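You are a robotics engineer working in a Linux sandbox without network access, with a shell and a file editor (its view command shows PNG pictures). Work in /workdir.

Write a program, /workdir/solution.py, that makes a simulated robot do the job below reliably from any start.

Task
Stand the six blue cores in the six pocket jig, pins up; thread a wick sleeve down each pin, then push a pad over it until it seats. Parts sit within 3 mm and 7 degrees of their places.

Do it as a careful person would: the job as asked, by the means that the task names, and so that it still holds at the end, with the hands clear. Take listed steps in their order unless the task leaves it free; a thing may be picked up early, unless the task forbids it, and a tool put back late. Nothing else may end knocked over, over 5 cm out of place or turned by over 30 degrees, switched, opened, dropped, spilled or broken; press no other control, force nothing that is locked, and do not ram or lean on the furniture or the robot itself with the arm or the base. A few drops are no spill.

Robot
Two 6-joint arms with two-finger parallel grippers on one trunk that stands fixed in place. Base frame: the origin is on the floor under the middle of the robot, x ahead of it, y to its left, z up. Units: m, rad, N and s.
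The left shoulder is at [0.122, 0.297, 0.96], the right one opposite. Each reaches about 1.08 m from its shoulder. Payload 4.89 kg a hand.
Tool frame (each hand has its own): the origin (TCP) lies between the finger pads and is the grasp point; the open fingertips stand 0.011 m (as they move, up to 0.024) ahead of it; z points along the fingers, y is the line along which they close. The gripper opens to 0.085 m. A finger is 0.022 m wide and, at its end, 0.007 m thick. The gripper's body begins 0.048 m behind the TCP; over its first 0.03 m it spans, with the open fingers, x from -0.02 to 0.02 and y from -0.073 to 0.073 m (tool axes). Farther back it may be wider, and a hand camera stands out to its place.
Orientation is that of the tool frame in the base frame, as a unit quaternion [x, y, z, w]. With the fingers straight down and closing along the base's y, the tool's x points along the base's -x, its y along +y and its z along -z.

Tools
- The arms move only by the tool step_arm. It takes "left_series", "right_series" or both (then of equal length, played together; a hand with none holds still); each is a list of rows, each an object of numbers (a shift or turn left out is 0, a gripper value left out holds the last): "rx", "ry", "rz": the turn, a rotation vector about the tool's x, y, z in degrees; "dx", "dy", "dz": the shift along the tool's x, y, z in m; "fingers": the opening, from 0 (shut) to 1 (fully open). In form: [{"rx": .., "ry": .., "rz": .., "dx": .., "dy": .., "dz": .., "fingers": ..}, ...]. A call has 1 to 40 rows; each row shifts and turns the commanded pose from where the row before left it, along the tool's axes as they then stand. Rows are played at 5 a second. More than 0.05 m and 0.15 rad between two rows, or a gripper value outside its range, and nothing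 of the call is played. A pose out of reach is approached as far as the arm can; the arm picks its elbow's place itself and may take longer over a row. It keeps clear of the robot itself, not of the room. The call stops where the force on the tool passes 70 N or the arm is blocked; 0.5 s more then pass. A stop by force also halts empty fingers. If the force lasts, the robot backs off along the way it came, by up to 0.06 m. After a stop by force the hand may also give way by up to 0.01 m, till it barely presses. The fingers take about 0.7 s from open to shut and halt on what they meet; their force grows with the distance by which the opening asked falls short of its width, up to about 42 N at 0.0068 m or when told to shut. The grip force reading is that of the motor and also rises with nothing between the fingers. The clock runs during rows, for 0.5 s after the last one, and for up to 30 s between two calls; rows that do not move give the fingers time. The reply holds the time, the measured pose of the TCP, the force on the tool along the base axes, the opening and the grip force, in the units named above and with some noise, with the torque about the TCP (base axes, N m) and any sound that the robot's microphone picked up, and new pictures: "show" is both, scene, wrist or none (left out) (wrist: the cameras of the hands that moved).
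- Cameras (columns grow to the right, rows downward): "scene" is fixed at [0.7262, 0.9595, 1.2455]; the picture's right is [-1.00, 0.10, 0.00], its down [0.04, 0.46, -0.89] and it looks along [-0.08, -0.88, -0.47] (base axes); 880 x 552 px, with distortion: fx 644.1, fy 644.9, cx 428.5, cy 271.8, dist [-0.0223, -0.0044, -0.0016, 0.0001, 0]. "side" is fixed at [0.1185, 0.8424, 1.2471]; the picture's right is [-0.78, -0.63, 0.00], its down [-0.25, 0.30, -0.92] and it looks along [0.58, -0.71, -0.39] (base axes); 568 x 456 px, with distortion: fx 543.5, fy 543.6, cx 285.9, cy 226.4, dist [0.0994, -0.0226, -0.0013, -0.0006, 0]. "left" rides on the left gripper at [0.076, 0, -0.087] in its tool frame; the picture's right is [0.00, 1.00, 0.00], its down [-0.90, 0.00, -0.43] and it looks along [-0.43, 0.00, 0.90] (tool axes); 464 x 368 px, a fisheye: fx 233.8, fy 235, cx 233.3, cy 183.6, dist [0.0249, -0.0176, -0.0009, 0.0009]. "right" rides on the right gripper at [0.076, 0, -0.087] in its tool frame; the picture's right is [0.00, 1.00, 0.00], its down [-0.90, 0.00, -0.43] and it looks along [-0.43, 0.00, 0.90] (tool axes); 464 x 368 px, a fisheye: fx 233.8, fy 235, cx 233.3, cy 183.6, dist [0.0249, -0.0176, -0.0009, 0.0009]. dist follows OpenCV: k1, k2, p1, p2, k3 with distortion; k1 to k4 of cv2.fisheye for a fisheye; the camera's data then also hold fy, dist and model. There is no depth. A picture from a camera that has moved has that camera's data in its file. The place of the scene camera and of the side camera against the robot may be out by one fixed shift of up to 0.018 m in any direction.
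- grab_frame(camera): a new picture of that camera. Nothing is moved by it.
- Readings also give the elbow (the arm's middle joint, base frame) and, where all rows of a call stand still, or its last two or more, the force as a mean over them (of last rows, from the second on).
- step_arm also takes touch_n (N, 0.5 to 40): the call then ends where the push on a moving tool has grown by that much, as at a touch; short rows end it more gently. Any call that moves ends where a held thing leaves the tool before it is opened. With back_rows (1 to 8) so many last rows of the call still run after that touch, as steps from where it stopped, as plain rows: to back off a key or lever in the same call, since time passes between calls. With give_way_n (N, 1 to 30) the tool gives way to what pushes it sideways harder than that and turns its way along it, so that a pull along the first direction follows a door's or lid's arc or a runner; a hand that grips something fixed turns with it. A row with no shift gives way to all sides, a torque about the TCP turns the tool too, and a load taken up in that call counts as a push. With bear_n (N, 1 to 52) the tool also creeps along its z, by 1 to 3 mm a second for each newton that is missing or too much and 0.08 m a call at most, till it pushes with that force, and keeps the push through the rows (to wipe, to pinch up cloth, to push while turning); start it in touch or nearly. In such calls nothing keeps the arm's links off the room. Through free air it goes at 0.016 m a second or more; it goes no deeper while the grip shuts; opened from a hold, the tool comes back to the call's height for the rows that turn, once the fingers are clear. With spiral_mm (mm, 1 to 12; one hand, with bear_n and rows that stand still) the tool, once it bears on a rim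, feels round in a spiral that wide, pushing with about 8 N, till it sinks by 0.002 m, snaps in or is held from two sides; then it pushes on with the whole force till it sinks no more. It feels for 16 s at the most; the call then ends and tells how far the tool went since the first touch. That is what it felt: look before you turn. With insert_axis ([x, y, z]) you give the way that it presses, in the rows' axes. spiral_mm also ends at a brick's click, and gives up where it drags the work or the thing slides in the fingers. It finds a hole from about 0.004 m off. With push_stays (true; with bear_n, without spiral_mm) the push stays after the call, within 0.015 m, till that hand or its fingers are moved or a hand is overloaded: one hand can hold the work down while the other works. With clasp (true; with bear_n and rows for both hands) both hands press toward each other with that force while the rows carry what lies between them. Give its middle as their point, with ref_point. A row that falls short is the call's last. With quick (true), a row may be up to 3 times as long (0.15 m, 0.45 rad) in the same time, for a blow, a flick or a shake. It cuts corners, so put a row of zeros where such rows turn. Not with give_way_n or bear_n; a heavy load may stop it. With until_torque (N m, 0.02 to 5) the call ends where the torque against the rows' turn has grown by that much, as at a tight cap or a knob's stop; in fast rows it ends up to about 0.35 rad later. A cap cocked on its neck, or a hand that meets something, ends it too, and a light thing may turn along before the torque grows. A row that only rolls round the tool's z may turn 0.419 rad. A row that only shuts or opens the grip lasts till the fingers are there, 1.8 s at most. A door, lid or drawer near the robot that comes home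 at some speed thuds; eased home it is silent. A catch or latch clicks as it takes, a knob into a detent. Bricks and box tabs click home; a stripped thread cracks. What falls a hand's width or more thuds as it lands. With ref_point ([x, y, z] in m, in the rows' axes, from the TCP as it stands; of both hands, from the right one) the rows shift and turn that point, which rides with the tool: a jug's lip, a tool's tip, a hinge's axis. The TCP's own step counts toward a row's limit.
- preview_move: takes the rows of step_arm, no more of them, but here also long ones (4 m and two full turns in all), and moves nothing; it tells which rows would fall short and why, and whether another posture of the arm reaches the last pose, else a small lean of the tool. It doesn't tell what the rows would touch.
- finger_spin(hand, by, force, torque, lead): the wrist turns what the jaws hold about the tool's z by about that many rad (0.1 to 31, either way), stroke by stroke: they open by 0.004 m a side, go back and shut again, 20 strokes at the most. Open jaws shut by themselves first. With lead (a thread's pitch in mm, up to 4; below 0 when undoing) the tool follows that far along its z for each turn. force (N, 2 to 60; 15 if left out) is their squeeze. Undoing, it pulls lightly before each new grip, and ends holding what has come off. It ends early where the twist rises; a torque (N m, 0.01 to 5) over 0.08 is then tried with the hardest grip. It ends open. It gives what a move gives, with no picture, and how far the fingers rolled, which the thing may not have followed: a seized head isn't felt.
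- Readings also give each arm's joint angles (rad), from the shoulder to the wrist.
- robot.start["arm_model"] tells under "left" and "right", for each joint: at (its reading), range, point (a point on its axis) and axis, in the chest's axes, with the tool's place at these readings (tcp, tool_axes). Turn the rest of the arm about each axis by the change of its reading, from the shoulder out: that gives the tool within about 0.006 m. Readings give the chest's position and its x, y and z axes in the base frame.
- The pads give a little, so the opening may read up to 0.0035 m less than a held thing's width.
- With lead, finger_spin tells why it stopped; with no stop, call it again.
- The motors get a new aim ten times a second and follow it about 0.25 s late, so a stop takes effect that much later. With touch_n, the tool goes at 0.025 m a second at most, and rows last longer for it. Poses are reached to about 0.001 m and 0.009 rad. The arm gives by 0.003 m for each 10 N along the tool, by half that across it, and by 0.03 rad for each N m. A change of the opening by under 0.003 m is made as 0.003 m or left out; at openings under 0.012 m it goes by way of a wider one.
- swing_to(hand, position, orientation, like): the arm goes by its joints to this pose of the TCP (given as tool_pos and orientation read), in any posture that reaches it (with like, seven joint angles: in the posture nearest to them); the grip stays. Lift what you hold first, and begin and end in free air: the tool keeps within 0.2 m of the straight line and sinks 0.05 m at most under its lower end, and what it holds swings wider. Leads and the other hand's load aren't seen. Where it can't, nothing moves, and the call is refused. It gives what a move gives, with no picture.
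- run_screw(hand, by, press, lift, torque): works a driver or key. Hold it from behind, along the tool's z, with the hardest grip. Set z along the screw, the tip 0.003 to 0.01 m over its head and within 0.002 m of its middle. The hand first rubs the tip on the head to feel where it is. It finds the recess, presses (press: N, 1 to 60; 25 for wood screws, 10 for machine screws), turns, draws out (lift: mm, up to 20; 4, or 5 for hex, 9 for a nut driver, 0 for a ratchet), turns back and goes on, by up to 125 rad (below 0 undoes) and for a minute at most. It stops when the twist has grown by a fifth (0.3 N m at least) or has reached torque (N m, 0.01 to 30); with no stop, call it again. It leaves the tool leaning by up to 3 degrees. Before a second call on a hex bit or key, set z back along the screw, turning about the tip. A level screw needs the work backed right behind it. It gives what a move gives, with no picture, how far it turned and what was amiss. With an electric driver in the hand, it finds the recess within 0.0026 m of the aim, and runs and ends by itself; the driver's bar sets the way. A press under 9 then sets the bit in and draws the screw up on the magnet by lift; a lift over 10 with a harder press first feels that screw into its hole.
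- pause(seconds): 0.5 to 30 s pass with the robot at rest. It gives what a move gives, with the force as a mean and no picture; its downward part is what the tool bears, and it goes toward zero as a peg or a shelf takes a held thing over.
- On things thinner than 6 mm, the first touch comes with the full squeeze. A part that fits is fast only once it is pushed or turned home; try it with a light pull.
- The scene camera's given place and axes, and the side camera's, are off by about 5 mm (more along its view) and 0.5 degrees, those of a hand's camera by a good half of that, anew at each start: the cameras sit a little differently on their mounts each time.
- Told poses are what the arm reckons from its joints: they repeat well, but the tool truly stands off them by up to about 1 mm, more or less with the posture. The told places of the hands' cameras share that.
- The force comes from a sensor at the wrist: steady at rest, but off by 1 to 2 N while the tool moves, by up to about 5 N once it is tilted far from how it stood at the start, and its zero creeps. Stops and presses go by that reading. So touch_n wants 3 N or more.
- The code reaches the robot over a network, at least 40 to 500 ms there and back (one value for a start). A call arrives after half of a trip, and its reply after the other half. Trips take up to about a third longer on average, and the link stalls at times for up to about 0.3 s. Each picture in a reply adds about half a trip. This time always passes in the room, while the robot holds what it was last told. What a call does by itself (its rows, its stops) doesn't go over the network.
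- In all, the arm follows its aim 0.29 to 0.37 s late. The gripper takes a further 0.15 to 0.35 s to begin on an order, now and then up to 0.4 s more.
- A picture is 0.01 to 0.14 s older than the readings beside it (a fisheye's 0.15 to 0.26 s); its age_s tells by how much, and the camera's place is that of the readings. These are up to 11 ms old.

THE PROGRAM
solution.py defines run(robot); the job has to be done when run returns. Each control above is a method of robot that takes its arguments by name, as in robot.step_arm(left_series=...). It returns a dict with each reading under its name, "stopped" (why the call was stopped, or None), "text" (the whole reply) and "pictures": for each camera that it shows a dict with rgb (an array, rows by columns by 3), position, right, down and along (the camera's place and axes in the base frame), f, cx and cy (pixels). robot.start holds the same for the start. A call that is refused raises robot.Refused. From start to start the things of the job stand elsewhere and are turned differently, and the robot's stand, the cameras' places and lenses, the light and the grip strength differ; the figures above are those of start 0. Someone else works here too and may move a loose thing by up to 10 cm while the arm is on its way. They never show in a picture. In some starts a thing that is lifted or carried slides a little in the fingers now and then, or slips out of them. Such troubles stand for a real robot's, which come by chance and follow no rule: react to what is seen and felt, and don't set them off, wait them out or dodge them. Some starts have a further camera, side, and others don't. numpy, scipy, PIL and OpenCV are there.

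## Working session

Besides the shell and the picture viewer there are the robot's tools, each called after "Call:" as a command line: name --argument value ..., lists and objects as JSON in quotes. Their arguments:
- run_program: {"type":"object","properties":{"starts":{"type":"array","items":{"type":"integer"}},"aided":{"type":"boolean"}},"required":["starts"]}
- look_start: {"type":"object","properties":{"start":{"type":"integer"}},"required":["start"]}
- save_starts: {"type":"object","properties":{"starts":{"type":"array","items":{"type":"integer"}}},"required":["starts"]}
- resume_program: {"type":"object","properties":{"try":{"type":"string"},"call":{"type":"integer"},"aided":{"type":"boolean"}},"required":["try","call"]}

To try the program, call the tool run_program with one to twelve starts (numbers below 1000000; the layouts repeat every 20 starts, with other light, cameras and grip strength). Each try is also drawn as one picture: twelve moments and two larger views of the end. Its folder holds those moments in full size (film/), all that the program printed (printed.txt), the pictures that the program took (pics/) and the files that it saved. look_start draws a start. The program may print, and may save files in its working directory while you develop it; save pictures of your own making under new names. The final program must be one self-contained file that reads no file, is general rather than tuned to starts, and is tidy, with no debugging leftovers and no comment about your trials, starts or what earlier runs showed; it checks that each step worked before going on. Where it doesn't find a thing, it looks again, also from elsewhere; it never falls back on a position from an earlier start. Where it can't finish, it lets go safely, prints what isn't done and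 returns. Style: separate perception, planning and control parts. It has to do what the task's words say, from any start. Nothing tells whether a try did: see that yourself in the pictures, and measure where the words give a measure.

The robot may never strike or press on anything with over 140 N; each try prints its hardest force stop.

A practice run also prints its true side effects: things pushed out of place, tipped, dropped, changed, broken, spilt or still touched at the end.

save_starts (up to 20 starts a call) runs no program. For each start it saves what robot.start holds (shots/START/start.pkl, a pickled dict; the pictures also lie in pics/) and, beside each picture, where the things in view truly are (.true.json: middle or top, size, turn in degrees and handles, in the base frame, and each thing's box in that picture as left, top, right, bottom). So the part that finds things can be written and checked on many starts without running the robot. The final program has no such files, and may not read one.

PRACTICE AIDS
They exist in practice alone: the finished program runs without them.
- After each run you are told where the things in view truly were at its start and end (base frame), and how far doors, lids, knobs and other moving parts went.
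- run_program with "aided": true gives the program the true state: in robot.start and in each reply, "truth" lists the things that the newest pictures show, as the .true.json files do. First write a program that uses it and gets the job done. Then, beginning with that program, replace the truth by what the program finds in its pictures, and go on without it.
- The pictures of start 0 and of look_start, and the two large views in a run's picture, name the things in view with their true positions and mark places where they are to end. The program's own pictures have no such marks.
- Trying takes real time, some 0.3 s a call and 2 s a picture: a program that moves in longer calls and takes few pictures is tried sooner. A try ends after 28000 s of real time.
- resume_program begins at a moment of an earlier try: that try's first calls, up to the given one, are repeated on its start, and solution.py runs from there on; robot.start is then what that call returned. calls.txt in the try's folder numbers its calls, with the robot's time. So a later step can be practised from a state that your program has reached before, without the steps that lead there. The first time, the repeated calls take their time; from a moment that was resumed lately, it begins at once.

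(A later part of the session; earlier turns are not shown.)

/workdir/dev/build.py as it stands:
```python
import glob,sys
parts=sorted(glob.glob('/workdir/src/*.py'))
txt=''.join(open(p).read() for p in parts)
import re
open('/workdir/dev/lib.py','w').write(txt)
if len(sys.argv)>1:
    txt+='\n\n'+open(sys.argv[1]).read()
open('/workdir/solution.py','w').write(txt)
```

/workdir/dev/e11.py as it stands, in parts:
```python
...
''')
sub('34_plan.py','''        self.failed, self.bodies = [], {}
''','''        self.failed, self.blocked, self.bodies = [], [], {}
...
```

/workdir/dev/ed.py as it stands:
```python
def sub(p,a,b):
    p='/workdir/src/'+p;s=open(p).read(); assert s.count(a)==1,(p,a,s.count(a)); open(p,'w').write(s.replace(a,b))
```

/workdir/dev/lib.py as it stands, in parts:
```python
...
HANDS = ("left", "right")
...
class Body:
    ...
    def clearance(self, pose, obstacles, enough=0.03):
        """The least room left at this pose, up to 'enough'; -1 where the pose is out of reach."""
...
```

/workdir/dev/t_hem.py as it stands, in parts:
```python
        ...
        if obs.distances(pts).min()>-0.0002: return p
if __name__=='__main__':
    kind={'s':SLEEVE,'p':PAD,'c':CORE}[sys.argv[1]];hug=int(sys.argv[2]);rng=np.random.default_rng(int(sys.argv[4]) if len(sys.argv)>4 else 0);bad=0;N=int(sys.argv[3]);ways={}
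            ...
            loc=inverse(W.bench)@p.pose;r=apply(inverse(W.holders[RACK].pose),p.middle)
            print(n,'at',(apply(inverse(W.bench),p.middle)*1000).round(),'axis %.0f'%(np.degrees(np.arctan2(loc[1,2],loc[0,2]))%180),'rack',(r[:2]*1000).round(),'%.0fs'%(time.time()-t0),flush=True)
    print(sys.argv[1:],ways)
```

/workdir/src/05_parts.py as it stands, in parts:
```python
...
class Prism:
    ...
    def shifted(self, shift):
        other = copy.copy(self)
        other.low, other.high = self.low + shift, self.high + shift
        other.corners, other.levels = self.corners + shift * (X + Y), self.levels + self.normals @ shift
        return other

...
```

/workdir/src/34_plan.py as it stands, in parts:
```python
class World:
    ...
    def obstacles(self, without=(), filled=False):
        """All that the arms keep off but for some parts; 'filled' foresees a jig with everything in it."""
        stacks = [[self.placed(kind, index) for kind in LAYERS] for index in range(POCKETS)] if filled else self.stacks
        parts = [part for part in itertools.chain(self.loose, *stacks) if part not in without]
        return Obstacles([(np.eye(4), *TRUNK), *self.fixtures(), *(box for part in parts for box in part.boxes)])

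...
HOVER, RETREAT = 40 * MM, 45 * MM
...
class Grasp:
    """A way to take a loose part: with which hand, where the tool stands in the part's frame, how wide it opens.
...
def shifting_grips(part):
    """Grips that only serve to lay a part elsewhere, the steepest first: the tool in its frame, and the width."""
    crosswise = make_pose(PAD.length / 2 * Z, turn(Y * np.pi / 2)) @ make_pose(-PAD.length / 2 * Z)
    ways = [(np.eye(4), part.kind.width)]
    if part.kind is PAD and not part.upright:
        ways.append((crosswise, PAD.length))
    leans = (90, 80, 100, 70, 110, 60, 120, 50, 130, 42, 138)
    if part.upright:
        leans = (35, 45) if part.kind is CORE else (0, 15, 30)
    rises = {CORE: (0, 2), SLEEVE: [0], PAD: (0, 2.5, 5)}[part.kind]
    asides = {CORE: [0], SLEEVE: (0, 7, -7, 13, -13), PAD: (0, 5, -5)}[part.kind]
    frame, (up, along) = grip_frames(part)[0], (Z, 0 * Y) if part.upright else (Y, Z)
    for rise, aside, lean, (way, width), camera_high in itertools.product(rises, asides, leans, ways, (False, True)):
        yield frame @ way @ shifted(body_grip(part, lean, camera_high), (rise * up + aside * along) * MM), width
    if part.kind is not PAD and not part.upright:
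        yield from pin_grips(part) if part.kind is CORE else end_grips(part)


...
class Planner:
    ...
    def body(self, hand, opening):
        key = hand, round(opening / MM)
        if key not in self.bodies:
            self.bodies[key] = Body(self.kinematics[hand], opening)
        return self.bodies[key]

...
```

```bash
cd /workdir/dev; cat > /tmp/e.py <<'EOF'
from ed import sub
sub('34_plan.py','SLEEVE: (0, 7, -7, 13, -13)','SLEEVE: (0, 6, -6, 12, -12, 17, -17)')
EOF
PYTHONPATH=. python3 /tmp/e.py; python3 build.py exp_job.py; cd ..; cat >> dev/t_hem.py <<'EOF'
EOF
python3 - <<'EOF'
s=open('/workdir/dev/t_hem.py').read()
s=s.replace("'%.0fs'%(time.time()-t0),flush=True)","why(W,P,p),flush=True)")
s=s.replace("if __name__=='__main__':","""def why(W,P,p):
    obs=W.obstacles();best=(-1,)
    for h in HANDS:
        for tool,w in shifting_grips(p):
            g=Grasp(h,p,tool,w,w+0.005);c=min(P.body(h,g.opening).clearance(shifted(g.pose,z*Z),obs) for z in (0,0.012,HOVER))
            best=max(best,(c,h,w))
    return 'best %.1f'%(best[0]*1000),best[1:]
if __name__=='__main__':""")
open('/workdir/dev/t_hem.py','w').write(s)
EOF
(timeout 560 python3 dev/t_hem.py s 0 160 > /tmp/h0.txt 2>&1 & timeout 560 python3 dev/t_hem.py s 1 80 > /tmp/h1.txt 2>&1; wait); cat /tmp/h0.txt; tail -45 /tmp/h1.txt; sed -n 195,260p runs/026_start522/calls.txt | tr '\n' ';'
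```

```text
1 at [190. -69.   3.] axis 129 rack [ 205. -176.] ('best -1.6', ('right', 0.006))
9 at [103. -24.   9.] axis 159 rack [-89. 143.] ('best -4.4', ('left', np.float64(0.022)))
13 at [ 18. 111.   3.] axis 149 rack [  2. -28.] ('best -1.0', ('right', 0.006))
9 at [92. -7. 29.] axis 73 rack [-72. 131.] ('best -0.1', ('left', np.float64(0.022)))
0 at [-187.   85.    3.] axis 71 rack [-199.  -12.] ('best -0.8', ('right', 0.006))
4 at [-224.  -53.    3.] axis 25 rack [221. 160.] ('best -13.9', ('right', np.float64(0.022)))
5 at [221.  76.   7.] axis 179 rack [-245.   -6.] ('best -0.5', ('left', 0.006))
0 at [-14.  29.   9.] axis 153 rack [-34. -88.] ('best -0.6', ('left', np.float64(0.022)))
7 at [-103.  -30.    9.] axis 63 rack [-103. -144.] ('best -2.8', ('right', 0.006))
17 at [-146.  -53.    3.] axis 6 rack [163. 205.] ('best -2.1', ('right', np.float64(0.022)))
1 at [-276.  -25.   31.] axis 160 rack [-260. -128.] ('best -1.8', ('right', np.float64(0.022)))
9 at [-10. -28.   9.] axis 170 rack [ 18. 181.] ('best -2.3', ('left', np.float64(0.022)))
1 at [41. 75.  3.] axis 142 rack [ 57. -31.] ('best -0.7', ('right', 0.006))
2 at [-210.  -42.    3.] axis 27 rack [-125. -103.] ('best -4.5', ('right', np.float64(0.022)))
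7 at [ 53. -40.   3.] axis 30 rack [  53. -155.] ('best -1.7', ('left', np.float64(0.022)))
11 at [-296.   96.    3.] axis 64 rack [-253.   14.] ('best -0.0', ('right', np.float64(0.022)))
0 at [-255.  -68.    3.] axis 106 rack [-284. -156.] ('best -12.8', ('right', 0.006))
8 at [-43. 123.   3.] axis 5 rack [ 10. -30.] ('best -2.7', ('right', np.float64(0.022)))
18 at [-137.   60.    3.] axis 53 rack [-79. -47.] ('best -0.7', ('right', np.float64(0.022)))
19 at [-145.  -13.    9.] axis 98 rack [-136.  -97.] ('best -0.1', ('right', 0.006))
['s', '0', '160'] {'direct': 95, 'none': 20, 'w6': 16, 'w22': 29}
0 at [-69. -38.   3.] axis 8 rack [ -96. -148.] ('best -1.3', ('left', np.float64(0.022)))
6 at [-31. -21.   9.] axis 174 rack [ -32. -136.] ('best -2.7', ('left', np.float64(0.022)))
13 at [-77. -22.   9.] axis 11 rack [ 75. 117.] ('best -2.8', ('right', np.float64(0.022)))
2 at [-90.  35.   3.] axis 179 rack [  1. -37.] ('best -1.2', ('right', np.float64(0.022)))
6 at [ -7. -22.   9.] axis 180 rack [  -7. -137.] ('best -3.8', ('right', np.float64(0.022)))
2 at [-91.  97.   3.] axis 12 rack [ 6. 25.] ('best 0.2', ('right', np.float64(0.022)))
8 at [-49. -22.   9.] axis 9 rack [  7. 114.] ('best 0.1', ('right', np.float64(0.022)))
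14 at [-79. -19.   9.] axis 171 rack [ 91. 204.] ('best -1.0', ('right', np.float64(0.022)))
18 at [-89.  21.   9.] axis 3 rack [-31. -87.] ('best -5.7', ('right', 0.006))
19 at [58. 19.  9.] axis 174 rack [ 68. -72.] ('best -0.7', ('right', np.float64(0.022)))
['s', '1', '80'] {'w22': 69, 'w6': 1, 'none': 10}
195 722.0 s step_arm;196 724.7 s step_arm;197 727.2 s step_arm;198 730.7 s step_arm;199 736.4 s step_arm;200 739.1 s step_arm;201 741.8 s step_arm;202 744.3 s step_arm;203 755.2 s step_arm;204 760.9 s step_arm;205 764.6 s step_arm;206 768.4 s step_arm;207 774.0 s step_arm;208 778.3 s step_arm;209 780.0 s step_arm;210 781.7 s step_arm;211 785.6 s step_arm;212 790.5 s step_arm;213 791.8 s step_arm;214 793.3 s step_arm;215 796.2 s step_arm;216 800.5 s step_arm;217 804.8 s step_arm;218 806.3 s step_arm;219 808.0 s step_arm;220 811.2 s step_arm;221 815.8 s step_arm;222 817.3 s step_arm;223 819.0 s step_arm;224 822.0 s step_arm;225 827.2 s step_arm;226 830.9 s step_arm;227 834.6 s step_arm;228 840.6 s step_arm;229 845.0 s step_arm;230 846.5 s step_arm;231 848.2 s step_arm;232 850.5 s step_arm;233 853.5 s step_arm;234 856.0 s step_arm;235 860.6 s step_arm;236 862.1 s step_arm;237 863.8 s step_arm;238 867.4 s step_arm;239 871.7 s step_arm;240 876.0 s step_arm;241 877.7 s step_arm;242 879.4 s step_arm;243 881.7 s step_arm;244 886.3 s step_arm;245 888.2 s step_arm;246 889.8 s step_arm;247 893.3 s step_arm;248 899.8 s step_arm;249 906.1 s step_arm;250 911.2 s step_arm;251 914.4 s step_arm;252 920.7 s step_arm;253 923.4 s step_arm;254 926.2 s step_arm;255 928.5 s step_arm;256 933.2 s step_arm;257 937.9 s step_arm;258 940.6 s step_arm;259 943.1 s step_arm;260 950.9 s step_arm;
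```

Call:
save_starts --starts '[522]'

```text
shots/522: start.pkl, pics/000_scene.true.json, pics/000_right.true.json, pics/000_left.true.json, pics/000_side.true.json
```

```bash
cd /workdir; ls runs/026_start522/pics/*png | xargs -n1 basename | tail -2; ls runs/026_start522/pics/0[0-2]*png | xargs -n1 basename | tr '\n' ' '; sed -n 255,290p runs/026_start522/calls.txt | tr '\n' ';'; grep -n "trace" src/50_arm.py src/60_scout.py src/62_handler.py | cut -c1-170 | head -50
```

```text
675_left.png
676_left.png
000_left.png 000_right.png 000_scene.png 000_side.png 002_left.png 004_left.png 006_left.png 007_left.png 009_left.png 010_left.png 012_left.png 013_left.png 015_left.png 018_right.png 020_right.png 021_right.png 023_right.png 024_right.png 026_right.png 027_right.png 255 928.5 s step_arm;256 933.2 s step_arm;257 937.9 s step_arm;258 940.6 s step_arm;259 943.1 s step_arm;260 950.9 s step_arm;261 957.2 s step_arm;262 962.4 s step_arm;263 965.5 s step_arm;264 969.7 s step_arm;265 972.4 s step_arm;266 975.1 s step_arm;267 977.4 s step_arm;268 981.8 s step_arm;269 986.7 s step_arm;270 989.5 s step_arm;271 992.0 s step_arm;272 1000.1 s step_arm;273 1006.4 s step_arm;274 1011.6 s step_arm;275 1014.7 s step_arm;276 1019.5 s step_arm;277 1022.2 s step_arm;278 1025.0 s step_arm;279 1027.5 s step_arm;280 1032.1 s step_arm;281 1037.0 s step_arm;282 1039.7 s step_arm;283 1042.2 s step_arm;284 1052.0 s step_arm;285 1058.3 s step_arm;286 1063.4 s step_arm;287 1066.5 s step_arm;288 1072.8 s step_arm;289 1075.5 s step_arm;290 1078.2 s step_arm;src/50_arm.py:39:        trace_call(arguments, reply)
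src/50_arm.py:103:            trace("  short", distance * 1000, angle)
src/50_arm.py:125:        trace_view(self)
src/60_scout.py:42:        trace_tag("first")
src/60_scout.py:51:            trace_tag("cal")
src/60_scout.py:60:            trace_tag("scan")
src/60_scout.py:70:        trace_tag("search")
src/60_scout.py:94:        trace_stock(world)
src/60_scout.py:98:        trace_tag("inspect", part.kind.name)
src/60_scout.py:105:                trace("  inspect", other.kind.name, other is part, len(near), support, pose is not None and truth_off(other.kind, pose), TRACE.get("fi
src/60_scout.py:114:        trace("  confirm", support, (pose - part.pose)[:3, 3] * 1000, truth_off(part.kind, pose))
src/60_scout.py:125:        trace("  jig", _, (pocket - believed)[:3, 3] * 1000)
src/60_scout.py:128:            trace("  pin", _, (pocket - believed)[:3, 3] * 1000)
src/60_scout.py:133:        trace_tag("seated", kind.name, index)
src/60_scout.py:146:            trace("  seated", kind.name, index, evidence, (pose - self.world.placed(kind, index).pose)[:3, 3] * 1000, truth_off(kind, pose))
src/60_scout.py:156:        trace_tag("yaw", index)
src/60_scout.py:162:            trace("  yaw", angle and np.degrees(angle), truth_off(PAD, pad.pose))
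src/62_handler.py:19:        trace("transfer", kind.name, grasp.hand, transfer.pocket, apply(inverse(self.world.bench), grasp.part.middle) * 1000, "tool z", grasp.pose[:3
src/62_handler.py:37:        trace_tag("hover", part.kind.name)
src/62_handler.py:43:        trace("  down", (arm.pose - grasp.pose)[:3, 3] * 1000)
src/62_handler.py:53:        trace_tag("lifted", part.kind.name)
src/62_handler.py:69:            trace("  pad width", asked * 1000, arm.opening * 1000)
src/62_handler.py:81:            trace("  held", TRACE["held"], (pose - load.pose)[:3, 3] * 1000, arm.opening * 1000, truth_off(load.kind, arm.pose @ pose))
src/62_handler.py:93:            trace("  squeeze", arm.opening * 1000, arm.reading("gripper_force"))
src/62_handler.py:110:        trace_tag("lay", arm.load.kind.name)
src/62_handler.py:113:        trace("  laid", left * 1000)
src/62_handler.py:163:            trace_tag("entry", kind.name, index)
src/62_handler.py:174:            trace_tag("threaded")
src/62_handler.py:179:        trace("  insert", (arm.pose @ load.pose - goal)[:3, 3] * 1000, arm.reading("ft_force"), arm.opening * 1000)
src/62_handler.py:217:            trace("  square", left * 1000, np.degrees(lean), arm.opening * 1000)
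src/62_handler.py:238:        trace("  press", left * 1000, arm.reading("ft_force"), arm.opening * 1000)
```

```bash
cd /workdir; ls; ls dev; wc -l src/*; ls runs | tail -40; md5sum solution.py runs/026_start520/solution.py
```

```text
dev
old
pics
runs
shots
solution.py
src
start0
__pycache__
aid.py
ba0.py
base.py
build.py
cache.py
cal_cache
cam.py
data.py
e1.py
e10.py
e11.py
e12.py
e2.py
e3.py
e4.py
e5.py
e6.py
e7.py
e8.py
e9.py
ed.py
exp_aided.py
exp_core.py
exp_drop.py
exp_dropjob.py
exp_head.py
exp_job.py
exp_pad.py
exp_pad2.py
exp_sleeve.py
exp_survey.py
exp_x.py
final.py
layouts.pkl
layouts.py
lib.py
lib_old.py
mk_worlds.py
mont.py
plot.py
stat_held.py
stat_pad.py
stat_slide.py
stat_slip.py
t_206.py
t_a.py
t_bin.py
t_blue.py
t_blue2.py
t_cal.py
t_col.py
t_confirm.py
t_core.py
t_dbg.py
t_dbg2.py
t_dbg3.py
t_dbg4.py
t_end.py
t_far.py
t_find.py
t_fing.py
t_fit.py
t_flip.py
t_flip2.py
t_held.py
t_held2.py
t_held3.py
t_hem.py
t_hover.py
t_insp.py
t_insp2.py
t_lean.py
t_lost.py
t_lost2.py
t_lost3.py
t_lost4.py
t_lost5.py
t_nook.py
t_nook2.py
t_ov.py
t_plan.py
t_recov.py
t_shape.py
t_show.py
t_sl.py
t_stack.py
t_stack0.py
t_stack2.py
t_stack3.py
t_stack4.py
t_stand.py
t_tray.py
t_up.py
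t_verify.py
t_yaw.py
    67 src/00_head.py
    51 src/01_trace.py
   138 src/05_parts.py
   110 src/10_cam.py
   110 src/11_fit.py
    96 src/12_jig.py
   287 src/14_find.py
    81 src/16_measure.py
    86 src/30_kin.py
    36 src/31_hand.py
   111 src/32_world.py
   355 src/34_plan.py
   167 src/50_arm.py
   165 src/60_scout.py
   240 src/62_handler.py
   106 src/70_job.py
  2206 total
023_start306
023_start307
023_start308
023_start309
023_start310
023_start312
023_start314
023_start316
024_start400
024_start401
024_start402
024_start403
024_start404
024_start405
024_start406
024_start407
024_start408
024_start409
025_start410
025_start411
025_start412
025_start413
025_start414
025_start415
025_start416
025_start417
025_start418
025_start419
026_start520
026_start521
026_start522
026_start523
026_start524
026_start525
026_start526
026_start527
026_start528
026_start529
026_start530
026_start531
393dbc244595f7ae608f8098cbe4567d  solution.py
385dac7ed2de89e6f11267b1bd408c12  runs/026_start520/solution.py
```

```bash
cd /workdir; cat src/70_job.py; cat dev/build.py; cat dev/exp_job.py; cat dev/final.py
```

```text
# ======================================================================================
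# The job
# ======================================================================================

class Job:
    """Cores, then sleeves, then pads; a step that fails is followed by a fresh look and another try."""

    PATIENCE = 18      # steps in a row that may pass without another part in place

    def __init__(self, robot):
        self.world = World()
        self.mover = Mover(robot, self.world)
        self.planner = Planner(self.world, {hand: arm.kinematics for hand, arm in self.mover.arms.items()})
        self.scout = Scout(self.world, self.planner, self.mover)
        self.handler = Handler(self.world, self.planner, self.mover, self.scout)
        self.surprise = None

    def attempt(self, step, *arguments):
        """Run a step and return whether it worked."""
        try:
            step(*arguments)
        except Trouble as trouble:
            print(f"Setback: {trouble}.")
            trace("SETBACK", trouble)
            if isinstance(trouble, Surprise):
                self.surprise = trouble
            return False
        return True

    def catch_up(self):
        """Look the bench over again if a step has met with a surprise."""
        surprise, self.surprise = self.surprise, None
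        if surprise:
            self.scout.survey(surprise.spot)

    def inspect(self, part, hand=None):
        hands = sorted(self.planner.hands_for(part.middle), key=lambda other: other != hand)
        if not self.scout.inspect(part, hands):
            raise Surprise(f"a {part.kind.name} is not where it was seen", part.middle)

    def free_pads(self):
        """Lay pads that the filled jig would hem in on open bench, while it is still empty."""
        self.catch_up()
        for pad in filter(self.planner.hemmed_in, self.world.parts(PAD)):
            if not pad.inspected:
                self.inspect(pad)
            transfer = self.planner.hemmed_in(pad) and self.planner.shifting(pad, range(POCKETS))
            if transfer:
                self.handler.transfer(transfer)

    def advance(self, kind):
        """Take the next step towards another part of this kind in its place."""
        self.catch_up()
        transfer = self.planner.next_transfer(kind)
        doubtful = [part for part in self.world.parts(kind) if not part.inspected]
        if transfer and transfer.grasp.part.inspected:
            self.handler.transfer(transfer)
        elif transfer:
            self.inspect(transfer.grasp.part, transfer.grasp.hand)
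        elif doubtful:
            self.inspect(doubtful[0])
        else:
            self.planner.failed.clear()
            raise Surprise(f"no {kind.name} is within reach")

    def fill(self, kind):
        idle = 0
        while self.world.waiting(kind) and idle < self.PATIENCE:
            wanted = self.world.wanted(kind)
            self.attempt(self.advance, kind)
            idle = 0 if self.world.wanted(kind) < wanted else idle + 1

    def review(self):
        """Look at every finished pocket once more, and put right what is not."""
        for index, stack in enumerate(self.world.stacks):
            if len(stack) == len(LAYERS):
                self.attempt(self.handler.settle, PAD, index, stack[-1].inspected)

    def undone(self):
        """What is not done, in words."""
        for number, stack in enumerate(self.world.stacks, 1):
            lacking = [kind.name for kind in LAYERS[len(stack):]]
            if lacking:
                yield f"pocket {number} has no {', no '.join(lacking)}"
            elif not stack[-1].inspected:
                yield f"the pad in pocket {number} is not seated"

    def run(self):
        if any(self.attempt(self.scout.orient) for _ in range(3)):
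            any(self.attempt(self.free_pads) for _ in range(4))
            for _ in range(2):
                for kind in LAYERS:
                    self.fill(kind)
                self.review()
                if not any(self.undone()):
                    break
        for hand in self.mover.hands:
            self.attempt(self.mover.park, hand)
        undone = "; ".join(self.undone())
        print(f"Not done: {undone}." if undone else "All six cores stand in the jig, each with its sleeve and pad.")


def run(robot):
    Job(robot).run()
import glob,sys
parts=sorted(glob.glob('/workdir/src/*.py'))
txt=''.join(open(p).read() for p in parts)
import re
open('/workdir/dev/lib.py','w').write(txt)
if len(sys.argv)>1:
    txt+='\n\n'+open(sys.argv[1]).read()
open('/workdir/solution.py','w').write(txt)
def run(robot):
    import pickle, traceback, time
    TRACE['file'] = open('trace.txt', 'w')
    job = Job(robot)
    step = job.mover.arms['left'].link.step
    def snap():
        W = job.world
        return dict(jig=W.jig, loose=[(p.kind.name, p.pose, p.inspected) for p in W.loose], holders=[(p.kind.name, p.pose) for p in W.holders.values()],
                    stacks=[[(p.kind.name, p.pose, p.inspected) for p in s] for s in W.stacks], load={h: a.load and (a.load.kind.name, a.load.pose.copy()) for h, a in job.mover.arms.items()}, active=job.mover.active)
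    states = {}
    def logged(**k):
        states[TRACE['count']] = snap()
        return step(**k)
    job.mover.arms['left'].link.step = logged
    try:
        job.run()
    except Exception:
        trace('CRASH', traceback.format_exc())
        print(traceback.format_exc()[-600:])
    finally:
        trace('END cpu', time.process_time(), 'pictures', len(TRACE['views']))
        pickle.dump(dict(views=TRACE['views'], states=states, start={k: v for k, v in robot.start.items() if k != 'truth'},
                         cal={h: (a.mount.nominal, a.mount.correction, job.world.jig) for h, a in job.mover.arms.items()}), open('log.pkl', 'wb'))
import glob,re,sys,ast
parts=[p for p in sorted(glob.glob('/workdir/src/*.py')) if '01_trace' not in p]
chunks=[]
for p in parts:
    lines=[l for l in open(p).read().split('\n') if not re.match(r'\s*(trace(_\w+)?\(|TRACE\[)',l)]
    chunks.append('\n'.join(lines).strip('\n'))
txt='\n\n\n'.join(chunks)+'\n'
txt=re.sub(r'\n{4,}','\n\n\n',txt)
assert 'trace' not in txt.lower(),[l for l in txt.split('\n') if 'trace' in l.lower()]
tree=ast.parse(txt)
for f in ast.walk(tree):
    if isinstance(f,ast.FunctionDef):
        st={n.id for n in ast.walk(f) if isinstance(n,ast.Name) and isinstance(n.ctx,ast.Store)}|{a.arg for a in f.args.args}
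        ld={n.id for n in ast.walk(f) if isinstance(n,ast.Name) and isinstance(n.ctx,ast.Load)}
        un=st-ld-{'_','self'}
        if un: print('unused in',f.name,un)
words=re.findall(r'\w+',txt)
from collections import Counter
C=Counter(words)
names={n.name for n in ast.walk(tree) if isinstance(n,(ast.FunctionDef,ast.ClassDef))}|{n.id for s in ast.walk(tree) if isinstance(s,(ast.Module,ast.ClassDef)) for a in s.body if isinstance(a,ast.Assign) for n in ast.walk(a) if isinstance(n,ast.Name) and isinstance(n.ctx,ast.Store)}
print('defined once only:',[n for n in names if C[n]==1])
print('lines',txt.count('\n'),'long',[(i+1,len(l)) for i,l in enumerate(txt.split('\n')) if len(l)>120].__len__(),max(map(len,txt.split('\n'))))
open(sys.argv[1] if len(sys.argv)>1 else '/tmp/final.py','w').write(txt)
```

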